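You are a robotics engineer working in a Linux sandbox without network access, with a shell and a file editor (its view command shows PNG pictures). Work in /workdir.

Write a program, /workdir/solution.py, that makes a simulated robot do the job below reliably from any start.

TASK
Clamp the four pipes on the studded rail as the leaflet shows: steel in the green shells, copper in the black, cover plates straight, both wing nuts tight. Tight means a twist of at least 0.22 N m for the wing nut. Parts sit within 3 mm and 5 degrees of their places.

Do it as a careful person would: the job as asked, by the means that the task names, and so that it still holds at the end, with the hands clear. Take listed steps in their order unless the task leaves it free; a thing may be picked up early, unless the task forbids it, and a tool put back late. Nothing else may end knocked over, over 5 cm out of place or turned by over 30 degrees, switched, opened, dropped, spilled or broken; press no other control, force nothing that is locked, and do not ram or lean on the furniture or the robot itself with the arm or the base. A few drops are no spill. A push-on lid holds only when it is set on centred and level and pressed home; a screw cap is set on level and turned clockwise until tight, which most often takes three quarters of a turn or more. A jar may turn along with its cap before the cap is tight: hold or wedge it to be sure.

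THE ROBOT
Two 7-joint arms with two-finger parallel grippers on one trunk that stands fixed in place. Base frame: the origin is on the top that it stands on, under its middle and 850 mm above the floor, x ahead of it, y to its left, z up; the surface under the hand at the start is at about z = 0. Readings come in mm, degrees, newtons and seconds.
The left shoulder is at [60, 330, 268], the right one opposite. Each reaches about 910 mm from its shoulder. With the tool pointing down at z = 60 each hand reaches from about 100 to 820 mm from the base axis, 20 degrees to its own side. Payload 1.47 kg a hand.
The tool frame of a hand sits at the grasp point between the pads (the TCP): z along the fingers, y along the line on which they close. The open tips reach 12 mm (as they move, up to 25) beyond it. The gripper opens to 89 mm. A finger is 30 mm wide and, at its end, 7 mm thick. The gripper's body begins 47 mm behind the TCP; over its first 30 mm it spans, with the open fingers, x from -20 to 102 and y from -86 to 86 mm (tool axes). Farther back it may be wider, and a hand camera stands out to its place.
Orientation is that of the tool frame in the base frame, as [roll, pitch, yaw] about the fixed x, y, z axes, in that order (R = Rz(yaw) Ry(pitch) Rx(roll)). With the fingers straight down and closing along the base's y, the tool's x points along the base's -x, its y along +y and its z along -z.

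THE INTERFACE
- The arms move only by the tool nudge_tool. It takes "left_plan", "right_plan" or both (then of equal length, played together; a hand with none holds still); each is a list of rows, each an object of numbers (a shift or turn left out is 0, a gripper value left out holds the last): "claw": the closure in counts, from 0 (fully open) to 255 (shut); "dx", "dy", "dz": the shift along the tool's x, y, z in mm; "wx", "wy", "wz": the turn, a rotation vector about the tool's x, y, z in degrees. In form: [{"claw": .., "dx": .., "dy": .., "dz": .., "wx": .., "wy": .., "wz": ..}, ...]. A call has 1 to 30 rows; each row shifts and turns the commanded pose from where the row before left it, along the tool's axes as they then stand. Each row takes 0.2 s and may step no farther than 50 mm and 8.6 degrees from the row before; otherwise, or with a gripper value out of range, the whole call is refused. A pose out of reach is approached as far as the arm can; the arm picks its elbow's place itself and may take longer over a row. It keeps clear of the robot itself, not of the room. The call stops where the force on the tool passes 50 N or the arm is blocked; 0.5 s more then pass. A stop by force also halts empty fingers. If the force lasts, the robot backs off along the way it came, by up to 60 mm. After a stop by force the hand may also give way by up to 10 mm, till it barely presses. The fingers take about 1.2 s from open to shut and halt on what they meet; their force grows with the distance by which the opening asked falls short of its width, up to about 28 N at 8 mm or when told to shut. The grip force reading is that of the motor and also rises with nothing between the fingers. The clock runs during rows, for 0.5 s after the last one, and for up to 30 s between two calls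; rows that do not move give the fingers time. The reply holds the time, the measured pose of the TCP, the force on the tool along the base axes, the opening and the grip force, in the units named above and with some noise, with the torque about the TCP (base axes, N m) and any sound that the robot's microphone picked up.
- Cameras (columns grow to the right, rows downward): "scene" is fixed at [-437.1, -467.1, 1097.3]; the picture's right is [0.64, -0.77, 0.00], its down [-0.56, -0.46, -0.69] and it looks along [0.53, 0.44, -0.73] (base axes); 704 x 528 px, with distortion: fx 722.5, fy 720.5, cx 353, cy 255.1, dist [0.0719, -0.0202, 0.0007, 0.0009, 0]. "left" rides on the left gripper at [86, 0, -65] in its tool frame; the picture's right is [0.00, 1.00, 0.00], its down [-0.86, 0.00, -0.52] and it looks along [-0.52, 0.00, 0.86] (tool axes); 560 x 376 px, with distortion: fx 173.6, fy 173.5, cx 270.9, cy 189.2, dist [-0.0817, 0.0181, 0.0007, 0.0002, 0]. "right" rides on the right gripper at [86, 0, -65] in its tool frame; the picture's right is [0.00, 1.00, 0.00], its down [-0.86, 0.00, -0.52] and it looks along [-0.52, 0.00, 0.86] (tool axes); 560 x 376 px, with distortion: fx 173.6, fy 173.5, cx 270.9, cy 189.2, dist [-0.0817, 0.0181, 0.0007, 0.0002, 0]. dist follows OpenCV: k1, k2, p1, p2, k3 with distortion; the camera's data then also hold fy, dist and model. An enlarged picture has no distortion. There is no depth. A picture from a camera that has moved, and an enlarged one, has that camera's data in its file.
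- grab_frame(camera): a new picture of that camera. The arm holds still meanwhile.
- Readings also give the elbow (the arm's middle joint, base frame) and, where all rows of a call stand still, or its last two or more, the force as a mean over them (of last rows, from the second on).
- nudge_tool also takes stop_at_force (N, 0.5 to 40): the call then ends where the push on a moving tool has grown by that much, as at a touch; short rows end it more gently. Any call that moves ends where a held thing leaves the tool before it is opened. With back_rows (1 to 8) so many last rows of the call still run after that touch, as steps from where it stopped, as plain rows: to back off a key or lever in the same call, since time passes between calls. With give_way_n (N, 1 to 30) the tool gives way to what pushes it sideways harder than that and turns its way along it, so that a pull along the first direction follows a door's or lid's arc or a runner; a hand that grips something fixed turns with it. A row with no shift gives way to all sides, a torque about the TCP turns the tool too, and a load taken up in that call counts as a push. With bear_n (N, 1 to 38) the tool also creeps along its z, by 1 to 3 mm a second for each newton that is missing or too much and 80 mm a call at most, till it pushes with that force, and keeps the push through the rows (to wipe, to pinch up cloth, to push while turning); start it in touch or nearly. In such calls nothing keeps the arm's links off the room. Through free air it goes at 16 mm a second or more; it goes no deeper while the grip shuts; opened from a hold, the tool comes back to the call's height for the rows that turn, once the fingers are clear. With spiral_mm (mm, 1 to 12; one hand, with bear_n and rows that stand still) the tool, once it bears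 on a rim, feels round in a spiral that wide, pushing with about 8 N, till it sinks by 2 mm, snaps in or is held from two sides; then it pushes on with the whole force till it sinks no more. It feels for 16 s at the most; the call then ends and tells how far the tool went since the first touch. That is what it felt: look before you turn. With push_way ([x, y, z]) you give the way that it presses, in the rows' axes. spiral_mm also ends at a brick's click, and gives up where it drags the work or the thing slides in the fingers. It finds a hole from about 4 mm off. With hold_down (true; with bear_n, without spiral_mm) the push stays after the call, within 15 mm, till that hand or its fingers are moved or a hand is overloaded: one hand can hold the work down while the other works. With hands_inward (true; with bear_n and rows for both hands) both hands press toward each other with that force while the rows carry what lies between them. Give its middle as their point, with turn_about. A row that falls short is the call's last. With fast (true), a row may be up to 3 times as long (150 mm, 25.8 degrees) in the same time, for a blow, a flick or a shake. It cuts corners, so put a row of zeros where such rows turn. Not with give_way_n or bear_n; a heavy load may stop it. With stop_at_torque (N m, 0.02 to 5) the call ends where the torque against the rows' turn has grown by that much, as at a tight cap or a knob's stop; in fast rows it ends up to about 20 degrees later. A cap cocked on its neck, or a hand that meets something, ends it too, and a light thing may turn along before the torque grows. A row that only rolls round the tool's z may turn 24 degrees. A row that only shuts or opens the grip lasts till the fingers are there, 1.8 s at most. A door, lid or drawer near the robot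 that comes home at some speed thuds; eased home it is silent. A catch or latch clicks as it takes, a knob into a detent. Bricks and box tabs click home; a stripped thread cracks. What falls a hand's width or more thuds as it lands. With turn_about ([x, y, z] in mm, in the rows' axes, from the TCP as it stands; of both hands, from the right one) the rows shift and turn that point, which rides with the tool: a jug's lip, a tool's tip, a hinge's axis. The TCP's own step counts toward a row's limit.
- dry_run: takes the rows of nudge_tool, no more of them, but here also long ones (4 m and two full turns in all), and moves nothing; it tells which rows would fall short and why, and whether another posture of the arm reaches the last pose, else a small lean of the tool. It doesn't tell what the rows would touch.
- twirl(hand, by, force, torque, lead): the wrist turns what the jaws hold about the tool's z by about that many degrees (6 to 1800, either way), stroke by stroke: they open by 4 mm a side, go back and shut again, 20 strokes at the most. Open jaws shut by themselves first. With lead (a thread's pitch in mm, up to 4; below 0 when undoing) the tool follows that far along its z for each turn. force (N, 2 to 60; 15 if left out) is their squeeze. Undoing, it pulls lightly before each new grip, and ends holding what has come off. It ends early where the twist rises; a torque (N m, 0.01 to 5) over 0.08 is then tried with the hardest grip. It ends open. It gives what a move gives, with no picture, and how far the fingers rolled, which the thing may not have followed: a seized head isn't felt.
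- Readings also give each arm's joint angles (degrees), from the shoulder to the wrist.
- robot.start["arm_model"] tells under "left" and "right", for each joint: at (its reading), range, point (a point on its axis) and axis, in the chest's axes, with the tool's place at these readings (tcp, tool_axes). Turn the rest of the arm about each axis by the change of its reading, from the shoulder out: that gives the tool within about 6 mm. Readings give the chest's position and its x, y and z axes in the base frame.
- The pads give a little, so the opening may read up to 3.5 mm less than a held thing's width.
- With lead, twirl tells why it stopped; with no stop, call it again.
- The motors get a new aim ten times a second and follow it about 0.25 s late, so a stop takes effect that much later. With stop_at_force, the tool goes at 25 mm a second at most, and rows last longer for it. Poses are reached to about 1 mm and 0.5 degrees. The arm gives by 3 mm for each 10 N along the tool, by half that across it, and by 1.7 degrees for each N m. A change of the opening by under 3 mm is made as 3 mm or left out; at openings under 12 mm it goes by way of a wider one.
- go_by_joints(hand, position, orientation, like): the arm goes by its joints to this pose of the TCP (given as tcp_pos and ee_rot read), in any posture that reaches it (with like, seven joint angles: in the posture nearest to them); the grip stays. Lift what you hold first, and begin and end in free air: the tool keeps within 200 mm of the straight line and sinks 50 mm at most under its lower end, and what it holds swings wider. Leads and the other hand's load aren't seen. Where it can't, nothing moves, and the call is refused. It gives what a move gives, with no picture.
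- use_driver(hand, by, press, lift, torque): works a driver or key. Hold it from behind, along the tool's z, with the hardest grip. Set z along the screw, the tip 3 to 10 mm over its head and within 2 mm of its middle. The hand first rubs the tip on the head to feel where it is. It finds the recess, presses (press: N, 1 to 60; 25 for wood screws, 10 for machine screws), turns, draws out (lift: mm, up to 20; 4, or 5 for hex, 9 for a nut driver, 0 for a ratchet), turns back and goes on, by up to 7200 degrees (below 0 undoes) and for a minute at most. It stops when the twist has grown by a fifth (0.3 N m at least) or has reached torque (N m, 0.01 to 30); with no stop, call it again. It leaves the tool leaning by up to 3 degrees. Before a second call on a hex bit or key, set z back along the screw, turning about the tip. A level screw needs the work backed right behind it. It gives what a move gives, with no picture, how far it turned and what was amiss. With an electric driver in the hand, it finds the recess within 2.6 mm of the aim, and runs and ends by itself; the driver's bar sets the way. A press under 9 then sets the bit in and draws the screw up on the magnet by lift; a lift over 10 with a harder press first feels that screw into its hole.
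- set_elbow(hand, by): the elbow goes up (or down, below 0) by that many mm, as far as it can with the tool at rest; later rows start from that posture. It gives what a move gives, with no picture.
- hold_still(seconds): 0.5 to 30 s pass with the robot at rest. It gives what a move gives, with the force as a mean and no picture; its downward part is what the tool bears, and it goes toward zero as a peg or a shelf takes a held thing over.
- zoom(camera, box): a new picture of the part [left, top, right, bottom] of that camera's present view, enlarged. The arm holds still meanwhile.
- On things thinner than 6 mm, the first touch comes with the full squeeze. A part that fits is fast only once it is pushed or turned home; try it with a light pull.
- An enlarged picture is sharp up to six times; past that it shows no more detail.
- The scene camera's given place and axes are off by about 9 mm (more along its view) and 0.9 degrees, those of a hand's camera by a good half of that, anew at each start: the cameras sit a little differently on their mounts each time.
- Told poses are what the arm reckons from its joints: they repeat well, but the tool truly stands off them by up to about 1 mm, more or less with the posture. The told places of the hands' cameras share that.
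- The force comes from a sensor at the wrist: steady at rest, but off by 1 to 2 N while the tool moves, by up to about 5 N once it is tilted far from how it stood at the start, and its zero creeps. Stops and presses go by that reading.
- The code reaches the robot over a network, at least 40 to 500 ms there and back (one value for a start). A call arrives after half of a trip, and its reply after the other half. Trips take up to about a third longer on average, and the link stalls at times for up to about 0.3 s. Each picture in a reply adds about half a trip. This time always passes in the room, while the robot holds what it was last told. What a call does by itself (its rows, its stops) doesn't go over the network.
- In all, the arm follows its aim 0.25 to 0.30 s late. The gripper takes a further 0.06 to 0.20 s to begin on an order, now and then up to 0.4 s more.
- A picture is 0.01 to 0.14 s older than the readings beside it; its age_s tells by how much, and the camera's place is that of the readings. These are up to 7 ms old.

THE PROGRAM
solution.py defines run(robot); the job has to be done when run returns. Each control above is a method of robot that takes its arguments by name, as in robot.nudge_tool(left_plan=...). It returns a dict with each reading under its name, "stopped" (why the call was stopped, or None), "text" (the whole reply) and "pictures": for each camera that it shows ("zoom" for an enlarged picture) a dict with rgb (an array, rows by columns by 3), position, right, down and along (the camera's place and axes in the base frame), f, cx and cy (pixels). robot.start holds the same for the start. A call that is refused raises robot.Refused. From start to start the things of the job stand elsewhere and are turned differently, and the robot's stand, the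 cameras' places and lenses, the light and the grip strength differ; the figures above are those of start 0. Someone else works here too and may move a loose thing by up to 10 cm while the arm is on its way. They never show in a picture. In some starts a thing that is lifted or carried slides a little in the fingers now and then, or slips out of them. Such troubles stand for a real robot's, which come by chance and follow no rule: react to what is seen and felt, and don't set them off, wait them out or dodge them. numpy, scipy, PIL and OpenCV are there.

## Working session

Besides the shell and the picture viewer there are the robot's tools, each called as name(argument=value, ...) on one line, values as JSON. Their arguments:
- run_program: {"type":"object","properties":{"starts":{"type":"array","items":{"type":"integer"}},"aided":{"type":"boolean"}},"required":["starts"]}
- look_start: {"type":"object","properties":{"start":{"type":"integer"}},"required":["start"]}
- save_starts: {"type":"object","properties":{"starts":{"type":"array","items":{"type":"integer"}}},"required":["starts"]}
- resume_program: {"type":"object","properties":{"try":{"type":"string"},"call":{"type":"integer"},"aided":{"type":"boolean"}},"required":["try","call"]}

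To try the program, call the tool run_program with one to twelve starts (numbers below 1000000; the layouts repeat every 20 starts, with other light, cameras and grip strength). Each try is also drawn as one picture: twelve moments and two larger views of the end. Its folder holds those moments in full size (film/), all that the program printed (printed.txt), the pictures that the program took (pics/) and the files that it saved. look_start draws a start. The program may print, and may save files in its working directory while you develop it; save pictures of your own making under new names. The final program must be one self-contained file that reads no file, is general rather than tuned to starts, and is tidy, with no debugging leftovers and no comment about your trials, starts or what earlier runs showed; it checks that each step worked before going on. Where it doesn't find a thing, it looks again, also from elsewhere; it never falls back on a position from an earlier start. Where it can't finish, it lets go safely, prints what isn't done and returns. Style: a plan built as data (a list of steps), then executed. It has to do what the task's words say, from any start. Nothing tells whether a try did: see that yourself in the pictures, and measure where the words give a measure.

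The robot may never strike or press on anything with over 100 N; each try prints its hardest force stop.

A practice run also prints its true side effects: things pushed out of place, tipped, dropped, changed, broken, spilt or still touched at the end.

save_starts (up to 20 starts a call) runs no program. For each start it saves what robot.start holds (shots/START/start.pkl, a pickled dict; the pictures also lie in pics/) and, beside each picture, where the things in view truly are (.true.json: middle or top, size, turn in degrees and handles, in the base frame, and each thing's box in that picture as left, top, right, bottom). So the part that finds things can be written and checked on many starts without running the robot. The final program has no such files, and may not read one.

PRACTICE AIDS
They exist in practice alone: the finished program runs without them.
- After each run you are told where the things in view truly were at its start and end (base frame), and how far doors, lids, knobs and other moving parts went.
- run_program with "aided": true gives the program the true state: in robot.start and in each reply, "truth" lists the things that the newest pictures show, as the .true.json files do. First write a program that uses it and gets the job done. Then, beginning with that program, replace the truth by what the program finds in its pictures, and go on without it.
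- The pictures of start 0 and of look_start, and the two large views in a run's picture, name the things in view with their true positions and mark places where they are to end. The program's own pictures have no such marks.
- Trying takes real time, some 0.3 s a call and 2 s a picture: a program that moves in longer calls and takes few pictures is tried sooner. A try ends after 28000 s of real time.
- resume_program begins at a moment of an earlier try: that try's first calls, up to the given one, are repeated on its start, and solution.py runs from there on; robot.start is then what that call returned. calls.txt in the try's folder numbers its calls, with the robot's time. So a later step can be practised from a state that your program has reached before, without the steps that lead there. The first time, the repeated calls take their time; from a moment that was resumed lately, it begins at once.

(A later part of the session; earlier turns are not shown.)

```bash
cd /workdir && wc -l src/*.py && cat src/a_head.py src/b_arm.py src/c_shapes.py
```

```text
   85 src/a_head.py
  122 src/b_arm.py
  262 src/c_shapes.py
  288 src/d_hand.py
  162 src/e1_view.py
  152 src/e2_fit.py
  170 src/e3_find.py
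  103 src/e4_setup.py
  217 src/f_choose.py
  248 src/g_handle.py
  108 src/h_job.py
 1917 total
"""Clamps four pipes on the studded rail, in the order of the leaflet.

The hand cameras find every part by fitting its shape to the picture. Each grip and
each path is checked against a model of the bench before the arm moves, and each
placed part is measured before the next one is fetched. The job itself is PLAN, at
the end of the file. Lengths are in mm, angles in degrees, poses 4 x 4 matrices.
"""
import contextlib
import heapq
import itertools
from dataclasses import dataclass, field

import cv2
import numpy as np
from scipy.spatial.transform import Rotation


class Trouble(Exception):
    """A step did not go as it should."""


class Refusal(Trouble):
    """The robot declined a call, and nothing moved."""


# ---------------------------------------------------------------- poses

def shift(x=0.0, y=0.0, z=0.0):
    pose = np.eye(4)
    pose[:3, 3] = x, y, z
    return pose


def twist(six):
    """The pose given by a shift and a rotation vector."""
    pose = shift(*six[:3])
    pose[:3, :3] = cv2.Rodrigues(np.radians(np.array(six[3:], float)))[0]
    return pose


def turn(x=0.0, y=0.0, z=0.0):
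    return twist([0, 0, 0, x, y, z])


def untwist(pose):
    return np.r_[pose[:3, 3], Rotation.from_matrix(pose[:3, :3]).as_rotvec(degrees=True)]


def inverse(pose):
    back = np.eye(4)
    back[:3, :3] = pose[:3, :3].T
    back[:3, 3] = -pose[:3, 3] @ pose[:3, :3]
    return back


def apply(pose, points):
    """Points carried by a pose, or by each of a stack of poses."""
    moved = np.asarray(points, float) @ np.swapaxes(pose[..., :3, :3], -1, -2)
    return moved + (pose[..., None, :3, 3] if pose.ndim > 2 else pose[:3, 3])


def apart(a, b):
    """The distance and the angle between two poses."""
    six = untwist(inverse(a) @ b)
    return np.linalg.norm(six[:3]), np.linalg.norm(six[3:])


def angle(a, b):
    return np.degrees(np.arccos(np.clip(np.dot(unit(a), unit(b)), -1, 1)))


def unit(vectors):
    vectors = np.asarray(vectors, float)
    return vectors / (np.linalg.norm(vectors, axis=-1, keepdims=True) + 1e-12)


def aligning(a, b):
    """The smallest turn that takes direction a to direction b."""
    return turn(*unit(np.cross(a, b)) * angle(a, b))


UP = np.array([0.0, 0.0, 1.0])
DOWN = turn(y=180)      # the tool pointing down, its camera toward -x


# ---------------------------------------------------------------- room and robot as solids

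def box(low, high, frame=np.eye(4)):
    """A solid as its middle's pose and its half sizes."""
    low, high = np.array(low, float), np.array(high, float)
    return frame @ shift(*(low + high) / 2), np.abs(high - low) / 2


def moved(frame, boxes):
    return [(frame @ pose, half) for pose, half in boxes]


def distance_to_boxes(points, boxes):
    """Each point's distance from the nearest box, below 0 inside one."""
    flat = points.reshape(-1, 3).astype(np.float32)
    nearest = np.full(len(flat), 1e3, np.float32)
    for pose, half in boxes:
        back = inverse(pose).astype(np.float32)
        over = np.abs(back[:3, :3] @ flat.T + back[:3, 3:]) - half.astype(np.float32)[:, None]
        outside = np.sqrt((np.maximum(over, 0) ** 2).sum(0))
        nearest = np.minimum(nearest, outside + np.minimum(over.max(0), 0))
    return nearest.reshape(points.shape[:-1])


def distance_between_balls(a, a_radius, b, b_radius):
    """The least gap between two sets of balls, for each of a stack of postures."""
    square = (a ** 2).sum(-1)[..., :, None] + (b ** 2).sum(-1)[..., None, :] - 2 * a @ np.swapaxes(b, -1, -2)
    return (np.sqrt(np.maximum(square, 0)) - a_radius[:, None] - b_radius).min((-1, -2))


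def finger_reach(gap):
    """How far the finger tips stand beyond the tool point at this opening."""
    return np.sqrt(55.0 ** 2 - (gap / 2 - 9) ** 2) - 30.0


def gripper_balls(gap):
    """The gripper as balls (x, y, z, radius) in the tool frame; all but the fingers have a margin."""
    y, z = gap / 2, finger_reach(gap)
    side = [(x, y + 3.3, z - back, 3.4) for x in np.linspace(-12.6, 12.6, 5) for back in (3.4, 10, 18, 27, 36)]
    side += [(x, y + out, z, 0) for x in (-15.5, 15.5) for out in (0, 6.6)]
    side += [(0, y + 7.5, z - 14, 6.5), (0, y + 9, z - 25, 7), (0, y + 12, z - 35, 9),
             (9, y + 11, z - 46, 12), (-9, y + 11, z - 46, 12), (0, y + 19, z - 52, 13),
             (0, y + 26, z - 63, 18), (0, y / 2 + 37, z / 2 - 77, 19),
             (0, 14, -69, 23), (0, 30, -69, 23), (0, 22, -92, 32), (0, 12, -118, 40)]
    side += [(84, 6, -78, 14), (96, 6, -79, 15), (91, 6, -89, 14), (-44, 7, -89, 18), (-44, 7, -108, 18), (0, 42, -162, 14)]
    middle = [(0, 0, -69, 23), (0, 0, -150, 45), (70, 0, -95, 12), (55, 0, -106, 12), (40, 0, -117, 12)]
    return np.array(side + [(x, -y, z, r) for x, y, z, r in side] + middle)


# The right arm, stretched upward, as (link, x, y, z, radius) from its shoulder; the left is its mirror image.
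ARM_BALLS = np.array([
    (0, 0, 0, -262, 62), (0, 0, 0, -200, 48), (0, 0, 0, -160, 48), (0, 0, 0, -120, 48), (1, 0, 0, -70, 50),
    (1, 0, 0, 0, 54), (1, 0, 40, 0, 50), (2, 0, 90, 0, 50), (2, 0, 95, 60, 48), (2, 0, 55, 120, 48),
    (2, 0, 0, 170, 48), (3, 0, 0, 240, 50), (3, 52, -20, 293, 50), (4, 52, -85, 293, 46), (4, 15, -85, 340, 44),
    (4, -25, -20, 385, 48), (4, -25, 0, 440, 44), (5, -25, 0, 490, 42), (5, -25, -35, 550, 42),
    (5, -25, -72, 600, 40), (5, -25, -72, 635, 40), (6, -25, -10, 635, 42), (6, -101, 0, 605, 42),
    (6, -101, 0, 650, 42), (6, -101, 0, 700, 42)], float)
MAST_BALLS = np.array([(-10 - 0.33 * h, 0, 120 + h, 32 + 0.02 * h) for h in range(0, 560, 35)]
                      + [(-140, y, 790, 90) for y in (-50, 50)] + [(0, 0, 35, 58)], float)
ROBOT_FEET = [box((-110, -32, 92), (75, 32, 120)),
              *[box((-r, -r, 0), (r, r, top), shift(x, y) @ turn(z=yaw))
                for x, y, r, top in ((0, 0, 42, 90), (60, 330, 47, 12), (60, -330, 47, 12)) for yaw in (0, 30, 60)]]


class Chain:
    """An arm's kinematics, for many postures at once."""

    def __init__(self, model, chest, mirrored):
        self.limits = np.array(model['range']) - [(0, 0), (0, 0), (0, 0), (-30, 2), (0, 0), (0, 0), (-6, 6)]
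        self.points, self.axes = apply(chest, model['point']), unit(model['axis']) @ chest[:3, :3].T
        tool = shift(*model['tcp'])
        tool[:3, :3] = Rotation.from_matrix(np.transpose(model['tool_axes'])).as_matrix()
        upright = self.links(-np.array([model['at']]))[0]
        self.points = np.array([apply(link, point) for link, point in zip(upright, self.points)])
        self.axes = np.array([link[:3, :3] @ axis for link, axis in zip(upright, self.axes)])
        self.tool_at_zero = upright[7] @ chest @ tool
        self.ball_link, self.ball_radius = ARM_BALLS[:, 0].astype(int), ARM_BALLS[:, 4]
        self.ball_centre = self.points[0] + ARM_BALLS[:, 1:4] * (1, -1 if mirrored else 1, 1)

    def links(self, joints):
        poses = np.tile(np.eye(4), (len(joints), 8, 1, 1))
        for i, (axis, point) in enumerate(zip(self.axes, self.points)):
            cross, angles = np.cross(np.eye(3), axis), np.radians(joints[:, i])[:, None, None]
            step = poses[:, i + 1]
            step[:, :3, :3] += np.sin(angles) * cross + (1 - np.cos(angles)) * (cross @ cross)
            step[:, :3, 3] = point - step[:, :3, :3] @ point
            poses[:, i + 1] = poses[:, i] @ step
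        return poses

    def tool(self, joints):
        return self.links(np.array([joints], float))[0, 7] @ self.tool_at_zero

    def balls(self, joints):
        """The arm's ball centres and the tool's poses."""
        links = self.links(joints)
        own = links[:, self.ball_link]
        return (own[..., :3, :3] @ self.ball_centre[..., None])[..., 0] + own[..., :3, 3], links[:, 7] @ self.tool_at_zero

    def solve(self, goal, seeds, rounds=30):
        """From each seed, the nearby posture that puts the tool at the goal, and whether there is one."""
        joints = np.array(seeds, float)
        for _ in range(rounds):
            links = self.links(joints)
            tool = links[:, 7] @ self.tool_at_zero
            spin = Rotation.from_matrix(goal[:3, :3] @ np.swapaxes(tool[:, :3, :3], 1, 2)).as_rotvec()
            error = np.c_[(goal[:3, 3] - tool[:, :3, 3]) / 300, spin]
            size = np.linalg.norm(error, axis=1)
            if size.max() < 1e-4:
                break
            axes = (links[:, :7, :3, :3] @ self.axes[..., None])[..., 0]
            points = (links[:, :7, :3, :3] @ self.points[..., None])[..., 0] + links[:, :7, :3, 3]
            slopes = np.concatenate([np.cross(axes, tool[:, None, :3, 3] - points) / 300, axes], 2)
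            damped = np.swapaxes(slopes, 1, 2) @ slopes + (1e-5 + 0.05 * size ** 2)[:, None, None] * np.eye(6)
            joints += np.degrees(slopes @ np.linalg.solve(damped, error[..., None]))[..., 0]
        middle = self.limits.mean(1)
        return (joints - middle + 180) % 360 - 180 + middle, size < 1e-3

    def slack(self, joints):
        """How far the joint nearest to its end is from it."""
        return np.minimum(joints - self.limits[:, 0], self.limits[:, 1] - joints).min(-1)



# ---------------------------------------------------------------- shapes

def arc(x, y, radius, first=0, last=360, count=25):
    angles = np.radians(np.linspace(first, last, count))[:count - (last - first == 360)]
    return list(np.c_[x + radius * np.cos(angles), y + radius * np.sin(angles)])


def rectangle(x0, y0, x1, y1):
    return [(x0, y0), (x1, y0), (x1, y1), (x0, y1)]


class Prism:
    """An outline drawn out along its frame's z, from low to high."""
    CELL = 0.25

    def __init__(self, outline, low, high, frame=np.eye(4)):
        outline = np.array(outline, float)
        if cv2.contourArea(outline.astype(np.float32), True) < 0:
            outline = outline[::-1]
        self.outline, self.low, self.high, self.frame = outline, low, high, frame
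        self.rings = [apply(frame, np.c_[outline, np.full(len(outline), z)]) for z in (low, high)]
        self.origin = outline.min(0) - 1
        self.mask = np.zeros(((np.ptp(outline, axis=0) + 2) / self.CELL).astype(int)[::-1], np.uint8)
        cv2.fillPoly(self.mask, [np.round((outline - self.origin) / self.CELL).astype(np.int32)], 1)

    def holds(self, points):
        local = apply(inverse(self.frame), points.reshape(-1, 3))
        cell = np.clip((local[:, :2] - self.origin) / self.CELL + 0.5, 0, np.array(self.mask.shape[::-1]) - 1).astype(int)
        within = (self.mask[cell[:, 1], cell[:, 0]] > 0) & (local[:, 2] > self.low) & (local[:, 2] < self.high)
        return within.reshape(points.shape[:-1])

    def edges(self):
        """Each edge as its ends, the normals of the two faces that meet there, and whether it is sharp."""
        (lower, upper), axis = self.rings, self.frame[:3, 2]
        sides = unit(np.cross(np.roll(lower, -1, 0) - lower, axis))
        for i, side in enumerate(sides):
            following = (i + 1) % len(sides)
            yield lower[i], lower[following], side, -axis, True
            yield upper[i], upper[following], side, axis, True
            yield lower[i], upper[i], side, sides[i - 1], angle(side, sides[i - 1]) > 50


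class Shape:
    """Prisms put together, and further edges on them."""

    def __init__(self, prisms, edges=(), spacing=1.5):
        self.prisms, self.spacing = prisms, spacing
        samples = []
        for a, b, first, second, sharp in [edge for prism in prisms for edge in prism.edges()] + list(edges):
            count = max(1, round(np.linalg.norm(b - a) / spacing))
            samples += [np.r_[a + (b - a) * (i + 0.5) / count, unit(b - a), first, second, sharp] for i in range(count)]
        samples = np.array(samples, float)
        samples = samples[~self.holds(samples[:, :3] + 0.5 * unit(samples[:, 6:9] + samples[:, 9:12]))]
        self.points, self.ways, self.first, self.second = np.split(samples[:, :12], 4, 1)
        self.sharp = samples[:, 12] > 0
        self.corners = np.vstack([ring for prism in prisms for ring in prism.rings] or [self.points])
        self.half = np.abs(self.corners).max(0)

    def holds(self, points):
        return np.any([np.zeros(points.shape[:-1], bool)] + [prism.holds(points) for prism in self.prisms], 0)


def mark(outline, z, facing, closed=True):
    """The edges of an outline on a level face that looks up (1) or down (-1)."""
    line = np.array([(x, y, z) for x, y in outline + outline[:closed]], float)
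    return [(a, b, facing * UP, facing * UP, True) for a, b in zip(line, line[1:])]


def bore(radius, half_depth, middle=0.0):
    """The two mouths of a hole along z."""
    return [edge for side in (1, -1) for edge in mark(arc(0, 0, radius, count=17), middle + side * half_depth, side)]


UPRIGHT = turn(x=90)    # the frame of an outline in x and z


def shell_shape(length, height, groove_x, groove_radius):
    top = height / 2
    rim = np.degrees(np.arcsin(0.5 / groove_radius))
    grooves = [p for x in (groove_x, -groove_x) for p in arc(x, top + 0.5, groove_radius, -rim, rim - 180, 13)]
    outline = [(-length / 2, top), (-length / 2, -top), (length / 2, -top), (length / 2, top)] + grooves
    return Shape([Prism(outline, -15, 15, UPRIGHT)], bore(5.2, top))


def nut_shape():
    wing = np.array([(7.3, 1.3), (12, 2.6), (19.5, 10.3), (20.4, 12.8), (19.8, 17.5), (18.5, 20), (16, 20.9),
                     (12.2, 20), (11, 18.8), (7.3, 10.5)]) - (0, 10.45)
    return Shape([Prism(arc(0, 0, 8), -10.45, 0.05)] + [Prism(wing * (side, 1), -1.9, 1.9, UPRIGHT) for side in (1, -1)],
                 bore(4.1, 5.25, -5.2), spacing=1.0)


# ---------------------------------------------------------------- parts and the ways to hold them

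@dataclass(eq=False)
class Grip:
    pose: np.ndarray        # the tool in the part's frame
    width: float
    cost: float
    final: bool             # whether the part may be mounted in this grip


def list_grips(shape, axis, width, headings, offsets, depths, final=True, middle=0.0):
    """The grips that close along one of the shape's axes, without meeting anything wider."""
    closing = np.eye(3)[axis]
    others = np.delete(np.arange(3), axis)
    grid = middle * closing[None]
    for other in others:
        steps = np.arange(-shape.half[other] + 0.25, shape.half[other], 0.5 if shape.half[other] < 25 else 1.0)
        grid = (grid[:, None] + np.outer(steps, np.eye(3)[other])).reshape(-1, 3)
    faces = [grid[shape.holds(grid + side * closing * (width / 2 - 0.3))] for side in (1, -1)]
    wider = grid[shape.holds(grid + closing * (width / 2 + 1)) | shape.holds(grid - closing * (width / 2 + 1))]
    for heading, offset, depth in itertools.product(headings, offsets, depths):
        along = twist([0, 0, 0, *closing * heading])[:3, :3] @ -np.eye(3)[others[1]]
        across = np.cross(closing, along)
        under = [face[np.abs(face @ across - offset) < 15] for face in faces]
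        if min(map(len, under)) == 0:
            continue
        tip = max((face @ along).min() for face in under) + depth
        held = min((face[face @ along < tip] for face in under), key=len)
        if ((np.abs(wider @ across - offset) < 17) & (wider @ along < tip + 1)).any() or tip - (grid @ along).min() > 55:
            continue
        bite = np.minimum(tip - held @ along, 16 - np.abs(held @ across - offset))
        cost = 8 / min(bite.max(), 7.5) + 4 / (np.ptp(held @ across) + 4) + np.linalg.norm(held.mean(0)) / 20 + abs(offset) / 20
        for side in (1, -1):
            pose = shift(*middle * closing + offset * across + (tip - finger_reach(width)) * along)
            pose[:3, :3] = np.transpose([side * across, side * closing, along])
            yield Grip(pose, width, cost + 0.4 * (width > 50) + (width > 75), final)


@dataclass(eq=False)
class Kind:
    name: str
    colour: str
    shape: Shape
    grips: list
    rests: list             # the turns in which it can lie
    twins: list             # the turns that leave it as it was
    count: int = 2
    homes: tuple = ()       # where the board has places for it
    cap_tint: tuple = ()    # for a pipe, the weights of red, green and blue that bring out its caps
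    solids: list = None
    grain: float = 2.0      # the mesh of the coarse search
    trials: int = 5         # how many of its best matches are fitted closely
    least: float = 0.3      # the least quality of a true fit

    def __post_init__(self):
        half = self.shape.half
        self.yaw_step = 180 / np.ceil(0.9 * half[0] / self.grain)
        self.solids = self.solids or [box(-half, half)]
        radius = max(half.min(), 6.0)
        spans = np.maximum(half - radius, 0)
        places = [np.linspace(-span, span, int(np.ceil(1.5 * span / radius)) + 1) for span in spans]
        self.balls = np.array([(*centre, radius * 1.2) for centre in itertools.product(*places)])


ALL_ROUND, HALF_TURN = range(0, 360, 15), [np.eye(4), turn(z=180)]


def shell_kind(colour, *sizes):
    shape = shell_shape(*sizes)
    grips = [grip for axis in range(3) for grip in list_grips(
        shape, axis, 2 * shape.half[axis], ALL_ROUND, (0, 10, -10, 22, -22), (5.2, 6.6, 9, 12, 17))]
    return Kind(colour + ' shell', colour, shape, grips, [np.eye(4), turn(x=180), turn(x=90), turn(y=90)], HALF_TURN, 4)


def pipe_kind(metal, diameter, slots, cap_tint):
    radius = diameter / 2
    shape = Shape([Prism(arc(0, 0, radius), -110, 110, turn(y=90))], spacing=2.5)
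    grips = list(list_grips(shape, 1, diameter, (0, 15, -15, 30, -30), (0, 15, -15, 30, -30), (8, 10)))
    half = np.array([110, radius * 0.95, radius * 0.35])
    return Kind(metal + ' pipe', metal, shape, grips, [np.eye(4)], HALF_TURN, homes=[(55, y, 20 + radius) for y in slots],
                cap_tint=cap_tint, solids=[box(-half, half, turn(x=roll)) for roll in range(0, 180, 45)], least=0.25)


def plate_kind():
    shape = Shape([Prism(rectangle(-33, -15, 33, 15), -2.5, 2.5)], bore(4.5, 2.5))
    grips = [grip for axis in (0, 1) for grip in list_grips(shape, axis, 2 * shape.half[axis], (0, 180), (0, 10, -10), (3.7, 4.6))]
    return Kind('cover plate', 'steel', shape, grips, [np.eye(4)], HALF_TURN + [turn(x=180), turn(y=180)],
                homes=[(155, -265, 23), (155, -330, 23)], least=0.4)


def wing_end_grips(shape):
    """Grips on the ends of a lying nut's wings, so deep that they also catch a wing that has sunk to the ground."""
    leans = (0, 23, 0.0), (0, 15, 0.2), (0, 7, 0.4), (15, 6, 1.0), (30, 2, 1.0), (45, 0, 1.0), (60, -2, 1.3)
    for tilt, twin, side, camera, (lean, beyond, cost) in itertools.product((90, 120), HALF_TURN, (0, 180), (90, -90), leans):
        nut = turn(x=tilt) @ twin
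        ground = shift(0, apply(nut, (0, 0, 4))[1], apply(nut, shape.corners)[:, 2].min() + 0.7)
        corner = turn(z=side) @ shift(y=beyond) @ turn(x=-lean) @ shift(0, -15.5, finger_reach(40.8))
        yield Grip(inverse(nut) @ ground @ corner @ turn(z=camera) @ DOWN, 40.8, cost, False)


def nut_kind():
    shape = nut_shape()
    grips = [*list_grips(shape, 1, 3.8, (0,), (0,), (9,)), *wing_end_grips(shape),
             *list_grips(shape, 0, 40.8, ALL_ROUND, (0, 7, -7, 10, -10, 13, -13), (4.5, 6, 7.5), final=False),
             *list_grips(shape, 2, 10.5, ALL_ROUND, (0, 8, -8, 12, -12), (3, 4.6), final=False, middle=-5.2),
             *list_grips(shape, 2, 20.9, ALL_ROUND, (0, 6, -6), (6, 8, 12), final=False)]
    rests = [np.eye(4), turn(x=120)] + [turn(y=roll) @ turn(x=90) for roll in (0, 17, -17)]
    return Kind('wing nut', 'brass', shape, grips, rests, HALF_TURN, grain=1.2, trials=8,
                solids=[box((-8, -8, -10.5), (8, 8, 0)), box((-20.4, -2, -7), (20.4, 2, 10.5))])


GREEN, BLACK = shell_kind('green', 82, 18, 24, 12.7), shell_kind('black', 68, 14.5, 20, 9.2)
STEEL, COPPER = pipe_kind('steel', 25, (245, 301), (1.5, 0.5, -2)), pipe_kind('copper', 18, (354, 404), (2, -4, 2))
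PLATE, NUT = plate_kind(), nut_kind()


@dataclass(eq=False)
class Part:
    kind: Kind
    pose: np.ndarray
    placed: bool = False
    shunned: list = field(default_factory=list)     # the grips that have failed on it

    def solids(self):
        return moved(self.pose, self.kind.solids)


# ---------------------------------------------------------------- the fixture, seen from the middle of the rail's foot

STUD_Y, STUD_TIP, BOARD_TOP, SEAT = 62.5, 196.0, 12.0, 116.0
TABLE = box((-1000, -2000, -100), (2000, 2000, 0))
BOARD = box((-105, -425, 0), (285, 417, BOARD_TOP))
BOARD_SHAPE = Shape([Prism(rectangle(-105, -425, 285, 417), 0, BOARD_TOP)], spacing=6)
BLOCKS = [box((130, y - 12, 0), (180, y + 12, 21)) for y in (-265, -330)]
SUPPORTS = [BOARD, *BLOCKS, box((-27, 232, 0), (137, 414, 20))]
SPOTS = [(x, y, BOARD_TOP) for x, y in ((190, -340), (-20, -330), (-30, -150), (-110, 20), (72, 0), (55, 325), (-130, 200), (70, -500))]


def rail_shape():
    """The rail's top, with its middle at the height of the seats."""
    studs = [Prism(arc(0, y, 4), 0, STUD_TIP - SEAT) for y in (-STUD_Y, STUD_Y)]
    plates = [Prism(rectangle(-42, y - 20, 42, y + 20), -3, 0) for y in (-STUD_Y, STUD_Y)]
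    marks = mark(arc(0, 0, 9.5), -3, 1)
    for side in (1, -1):
        marks += mark([(-7, 40 * side), (-7, 27 * side), (7, 27 * side), (7, 40 * side)], -3, 1, closed=False)
        marks += mark([(-40, 100 * side), (40, 100 * side)], -3, 1, closed=False)
    return Shape(studs + plates, marks)


def finger_shape(gap):
    """The outer edges of the fingers' ends as the hand's camera sees them, in the tool's frame."""
    x, y, z = np.eye(3)
    edges = [((16, 6.63, -5), (16, 6.63, -28), x, y), ((16, 2.5, -3.35), (16, 6, -3.35), x, z),
             ((10, 0.4, -1.15), (-10, 0.4, -1.15), -y, z), ((-16.15, 0.4, -5), (-16.15, 0.4, -23), -y, -x),
             ((5.1, 13.5, -11), (5.1, 13.5, -28), x, y), ((5.1, 9.5, -9.5), (5.1, 12.5, -9.5), x, z)]
    tip = np.array([0.75, gap / 2, finger_reach(gap)])
    return Shape([], [((tip + a) * side, (tip + b) * side, first * side, second * side, False)
                      for a, b, first, second in edges for side in ((1, 1, 1), (1, -1, 1))], spacing=0.6)


RAIL = rail_shape()
RAIL_SOLIDS = [box((-50, -100, 0), (50, 100, SEAT)), *[box((-4, y - 4, SEAT), (4, y + 4, STUD_TIP)) for y in (-STUD_Y, STUD_Y)],
               *[box((-30, y - 20, SEAT), (30, y + 20, 121)) for y in (-STUD_Y, STUD_Y)]]
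FLAT_FIXTURE = [BOARD, *BLOCKS, *[box((x - 12, 222, 0), (x + 12, 424, 40)) for x in (-15, 125)]]
TALL_FIXTURE = [
    *[box((95, y - 7, 0), (285, y + 7, 66)) for y in (-198, 198)], box((95, -210, 62), (285, 210, 74)),
    box((0, -212, -14), (302, 212, 1), shift(96, 0, 73) @ turn(y=-60)), box((170, -140, 62), (275, 140, 280)),
    box((313, -900, 0), (450, 900, 105)), box((-150, -900, 0), (450, -525, 70)), box((-150, -900, 0), (450, -640, 260)),
    box((-150, 490, 0), (450, 900, 80)), box((50, 540, 0), (450, 900, 260)), box((450, -1500, 0), (600, 1500, 1500))]
UNSEEN = [box((150, -900, 0), (900, 900, 210)), box((440, -900, 0), (900, 900, 335))]      # kept clear of until the board is found
```

```bash
cd /workdir && cat src/d_hand.py
```

```text
# ---------------------------------------------------------------- arms

GAPS, CLAWS = [0, 4, 7.9, 18.8, 30, 37, 54.1, 71.9, 88.8], [255, 245, 230, 200, 170, 150, 100, 50, 0]
WIDE_OPEN = GAPS[-1]
JOINT_WEIGHTS = np.array([1.0, 1.0, 0.8, 0.8, 0.6, 0.6, 0.35])
USUAL_POSTURE = np.array([0.0, -20.0, 0.0, 120.0, 0.0, 80.0, 0.0])
SCATTER = np.random.default_rng(0).normal(0, 1, (32, 7))
PARKED = np.array([56.0, -36.0, -50.0, 98.0, -27.0, 105.0, 0.0])
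SELF_MARGIN = 26.0      # nearer to itself than this, the robot swerves or stalls
FIXED_BY_HABIT = np.array([0.2, 0.4, 0.4, 0.2, 0.5, 0.3, 0.0])


def between(a, b, count):
    """Poses on the straight way from a to b, without a itself."""
    six = untwist(inverse(a) @ b)
    return [a @ twist(six * (i + 1) / count) for i in range(count)]


def row(way=(0, 0, 0), spin=(0, 0, 0)):
    return dict(zip(('dx', 'dy', 'dz', 'wx', 'wy', 'wz'), map(float, (*way, *spin))))


class Cell:
    """The robot and what it knows of the bench."""

    def __init__(self, robot):
        self.robot, self.reading = robot, robot.start
        self.random = np.random.default_rng(0)
        self.board, self.rail, self.parts = None, None, []
        self.last_seen = {}     # for a kind, where one of its parts went missing
        self.eyes = {}          # for a spot on the bench, from where it was last looked at
        self.hands = [Hand(self, side) for side in ('right', 'left')]

    def call(self, control, **arguments):
        try:
            reply = getattr(self.robot, control)(**arguments)
        except self.robot.Refused as refusal:
            raise Refusal(f'{control} was refused: {refusal}') from refusal
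        if 'left_tcp_pos' in reply:
            self.reading = reply
        return reply

    def count(self, kind):
        return sum(part.kind is kind for part in self.parts)

    def lose(self, part):
        self.parts.remove(part)
        self.last_seen[part.kind] = np.r_[part.pose[:2, 3], BOARD_TOP]

    def screens(self, without=None):
        """What may hide a part: the tall things on the bench, and the parts that are not carried."""
        if self.board is None:
            return ROBOT_FEET + UNSEEN
        absent = [without] + [hand.load for hand in self.hands]
        return (ROBOT_FEET + moved(self.board, TALL_FIXTURE) + moved(self.rail, RAIL_SOLIDS)
                + [solid for part in self.parts if part not in absent for solid in part.solids()])

    def solids(self, without=None):
        """All that stands on the bench."""
        return [TABLE] + ([] if self.board is None else moved(self.board, FLAT_FIXTURE)) + self.screens(without)

    def robot_solids(self):
        """The mast and the arms up to their wrists, roughly."""
        balls = [np.c_[hand.chain.balls(hand.joints[None])[0][0], hand.chain.ball_radius][:-5] for hand in self.hands]
        return [(shift(*ball[:3]), np.full(3, 0.85 * ball[3])) for ball in np.vstack([*balls, MAST_BALLS])]

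    def ground(self, points):
        """The height of what lies under each point."""
        local = apply(inverse(self.board), points)[..., :2]
        return np.max([(pose[2, 3] + half[2]) * (np.abs(local - pose[:2, 3]) < half[:2] - 2).all(-1) for pose, half in SUPPORTS], 0)


class Hand:
    """An arm with its gripper."""

    def __init__(self, cell, side):
        self.cell, self.side = cell, side
        start = cell.robot.start
        self.chain = Chain(start['arm_model'][side], shift(*start['chest position']), side == 'left')
        self.aim, self.camera = self.pose, CAMERA
        self.load, self.load_pose = None, None      # the part in the fingers, and its pose in the tool's frame
        self.load_origin, self.load_seen = None, None       # where it was taken, and how the camera last showed it held

    def read(self, name):
        return np.array(self.cell.reading[f'{self.side}_{name}'], float)

    @property
    def pose(self):
        pose = shift(*self.read('tcp_pos'))
        pose[:3, :3] = Rotation.from_euler('xyz', self.read('ee_rot'), degrees=True).as_matrix()
        return pose

    @property
    def joints(self):
        return self.read('joint angles')

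    @property
    def gap(self):
        return float(self.read('finger_gap'))

    @property
    def other(self):
        return next(hand for hand in self.cell.hands if hand is not self)

    def body(self):
        """The gripper and its load as balls in the tool's frame."""
        balls = gripper_balls(self.gap)
        if self.load:
            carried = self.load.kind.balls
            balls = np.vstack([balls, np.c_[apply(self.load_pose, carried[:, :3]), carried[:, 3]]])
        return balls

    def balls(self, joints, body):
        """The arm and a body on its tool, for each posture, as centres and radii."""
        arm, tools = self.chain.balls(joints)
        return np.concatenate([arm, apply(tools, body[:, :3])], 1), np.r_[self.chain.ball_radius, body[:, 3]]

    def room(self, joints, body, other_joints=PARKED, without=None):
        """For each posture, how much room the arm has from the bench, and from the mast, the other arm and itself."""
        centres, radii = self.balls(joints, body)
        its_centres, its_radii = self.other.balls(other_joints[None], self.other.body())
        link = np.r_[self.chain.ball_link, np.full(len(body), 7)]
        moving, far, near = link > 1, link > 4, link < 3
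        robot = np.min([distance_between_balls(centres, radii, its_centres[0], its_radii),
                        distance_between_balls(centres[:, moving], radii[moving], MAST_BALLS[:, :3], MAST_BALLS[:, 3]),
                        distance_between_balls(centres[:, far], radii[far], centres[:, near], radii[near])], 0)
        bench = (distance_to_boxes(centres[:, moving], self.cell.solids(without)) - radii[moving]).min(1)
        return bench, robot - SELF_MARGIN

    def postures(self, poses, body, margin=0.0, like=PARKED, without=None):
        """Costs and postures at the first pose from which the tool can go on through the others, best first."""
        seeds = np.vstack([like, self.joints, self.joints + 30 * SCATTER[:10], USUAL_POSTURE + 45 * SCATTER])
        first, able = self.chain.solve(poses[0], seeds)
        first = joints = first[able & (self.chain.slack(first) > 8)]
        worst = np.full(len(first), 50.0)
        for pose in poses:
            if not len(first):
                return []
            following, able = self.chain.solve(pose, joints)
            bench, robot = self.room(following, body, without=without)
            ease = np.minimum(robot - margin / 2, 2 * self.chain.slack(following) - 16)
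            able &= (np.abs(following - joints).max(1) < 60) & (ease > 0) & (bench > margin)
            first, joints, worst = first[able], following[able], np.minimum(worst, ease)[able]
        cost = (np.linalg.norm((first - self.joints) * JOINT_WEIGHTS, axis=1) / 2 + 3000 / (worst + 8)
                + np.linalg.norm((first - USUAL_POSTURE) * FIXED_BY_HABIT, axis=1))
        found = []
        for i in np.argsort(cost):
            if all(np.abs(first[i] - joints).max() > 12 for _, joints in found):
                found.append((cost[i], first[i]))
        return found

    def route(self, goal, margin):
        """Postures that lead to the goal along free, straight ways in the joints; None if none is found."""
        body, nodes, known = self.body(), [self.joints, goal], {}
        ends = np.minimum(np.min(self.room(np.array(nodes), body, self.other.joints), 0) - 1, margin)
        end_points = self.chain.balls(np.array(nodes))[1][:, :3, 3]

        def free(joints):
            away = np.linalg.norm(self.chain.balls(joints)[1][:, None, :3, 3] - end_points, axis=2)
            return np.min(self.room(joints, body, self.other.joints), 0) > np.minimum((ends + 0.15 * away).min(1), margin)

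        def way_is_free(i, j):
            if (i, j) not in known:
                count = int(np.abs((nodes[i] - nodes[j]) * JOINT_WEIGHTS).max() / 1.5) + 3
                known[i, j] = known[j, i] = free(np.linspace(nodes[i], nodes[j], count)).all()
            return known[i, j]

        for spread in (None, 0, 50, 80, 120, 200):
            if spread is not None:
                extra = self.way_points(nodes[0], goal, spread)
                nodes += list(extra[free(extra)]) if len(extra) else []
            lengths = np.linalg.norm((np.array(nodes)[:, None] - np.array(nodes)) * JOINT_WEIGHTS, axis=2) + 15
            queue, reached = [(0.0, 0.0, [0])], set()
            while queue:
                _, length, path = heapq.heappop(queue)
                if path[-1] in reached or (len(path) > 1 and not way_is_free(*path[-2:])):
                    continue
                if path[-1] == 1:
                    return [nodes[i] for i in path]
                reached.add(path[-1])
                for i in set(range(len(nodes))) - reached:
                    total = length + lengths[path[-1], i]
                    heapq.heappush(queue, (total + lengths[i, 1] * (i != 1), total, path + [i]))
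        return None

    def way_points(self, start, goal, spread):
        """Postures between two others, with the tool raised, and scattered by so many mm."""
        found, random = [], self.cell.random
        for share, rise in itertools.product((0, 0, 0.33, 0.67, 1, 1), (20, 70, 160, 280)):
            seed = start + share * (goal - start) + random.normal(0, spread / 8, 7)
            joints, able = self.chain.solve(shift(*random.normal(0, spread, 2), rise) @ self.chain.tool(seed), [seed], 10)
            found += list(joints[able & (self.chain.slack(joints) > 8)])
        return np.unique(found, axis=0)

    def travel(self, poses, like=PARKED):
        """Goes through free air to the first pose, in a posture that suits the others too."""
        self.other.park()
        self.go_to([joints for _, joints in self.postures(poses, gripper_balls(self.gap), like=like)[:4]])

    def park(self):
        if np.abs(self.joints - PARKED).max() > 10:
            self.go_to([PARKED])

    def go_to(self, postures):
        """Takes up the first of these postures to which there is a free way."""
        for margin, joints in itertools.product((18.0, 6.0), postures):
            if way := self.route(joints, margin):
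                with contextlib.suppress(Refusal):
                    for start, end in zip(way, way[1:]):
                        self.swing(start, end)
                    return
        raise Trouble(f'the {self.side} arm finds no free way')

    def swing(self, start, end):
        """Goes straight in the joints, in stages that keep the tool near its own straight line."""
        points = self.chain.balls(np.linspace(start, end, 9))[1][:, :3, 3]
        bulge = np.linalg.norm(points - np.linspace(points[0], points[-1], 9), axis=1).max()
        if bulge > 120 or points[:, 2].min() < points[[0, -1], 2].min() - 30:
            self.swing(start, (start + end) / 2)
            self.swing((start + end) / 2, end)
            return
        goal = self.chain.tool(end)
        self.arrive(self.move('go_by_joints', hand=self.side, position=goal[:3, 3].tolist(), like=end.tolist(),
                              orientation=Rotation.from_matrix(goal[:3, :3]).as_euler('xyz', degrees=True).tolist()), goal)

    def move(self, control, **arguments):
        """Makes a move, tells why it stopped, if it did, and minds that the load is still held."""
        gap = self.gap
        stopped = self.cell.call(control, **arguments)['stopped']
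        self.aim = self.pose
        if part := self.load:
            part.pose = self.pose @ self.load_pose
            if 'left the tool' in str(stopped) or self.gap < max(gap - 6, gap / 2):
                self.load = None
                self.cell.lose(part)
                raise Trouble(f'the {part.kind.name} slipped out of the fingers')
        return stopped

    def arrive(self, stopped, goal):
        distance, degrees = apart(goal, self.pose)
        if stopped or distance > 4 or degrees > 3:
            raise Trouble(f'the {self.side} arm did not get there: {stopped or "it fell short"}')
        self.aim = goal

    def nudge(self, rows, **options):
        return self.move('nudge_tool', **{f'{self.side}_plan': rows}, **options)

    def rows(self, goal, step):
        distance, degrees = apart(self.aim, goal)
        poses = [self.aim] + between(self.aim, goal, int(np.clip(max(distance / step, degrees / 7), 0, 29)) + 1)
        return [row(*np.split(untwist(inverse(a) @ b), 2)) for a, b in zip(poses, poses[1:])]

    def glide(self, goal, step=25.0):
        """Goes straight to a pose."""
        self.arrive(self.nudge(self.rows(goal, step)), goal)

    def approach(self, goal):
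        """Goes straight to a pose that is near to things, ready to stop at a touch."""
        self.arrive(self.nudge(self.rows(goal, 5), stop_at_force=7), goal)

    def retreat(self, goal):
        """Goes straight toward a pose in free air, as far as the arm can."""
        self.nudge(self.rows(goal, 20))

    def feel(self, goal, force=4.0, step=4.0):
        """Goes slowly toward a pose, and tells whether a touch ended the way."""
        touched = bool(self.nudge(self.rows(goal, step), stop_at_force=force))
        if not touched:
            self.aim = goal
        return touched

    def press(self, force, rows, **options):
        """Bears straight down through these rows."""
        return self.nudge(rows, bear_n=force, push_way=(-UP @ self.aim[:3, :3]).tolist(), **options)

    def claw(self, closure):
        aim = self.aim
        if not self.nudge([{'claw': closure}]):
            self.aim = aim

    def open(self, gap):
        self.load = None
        if abs(gap - self.gap) > 2:
            self.claw(round(float(np.interp(gap, GAPS, CLAWS))))

    def shut(self):
        self.claw(255)
```

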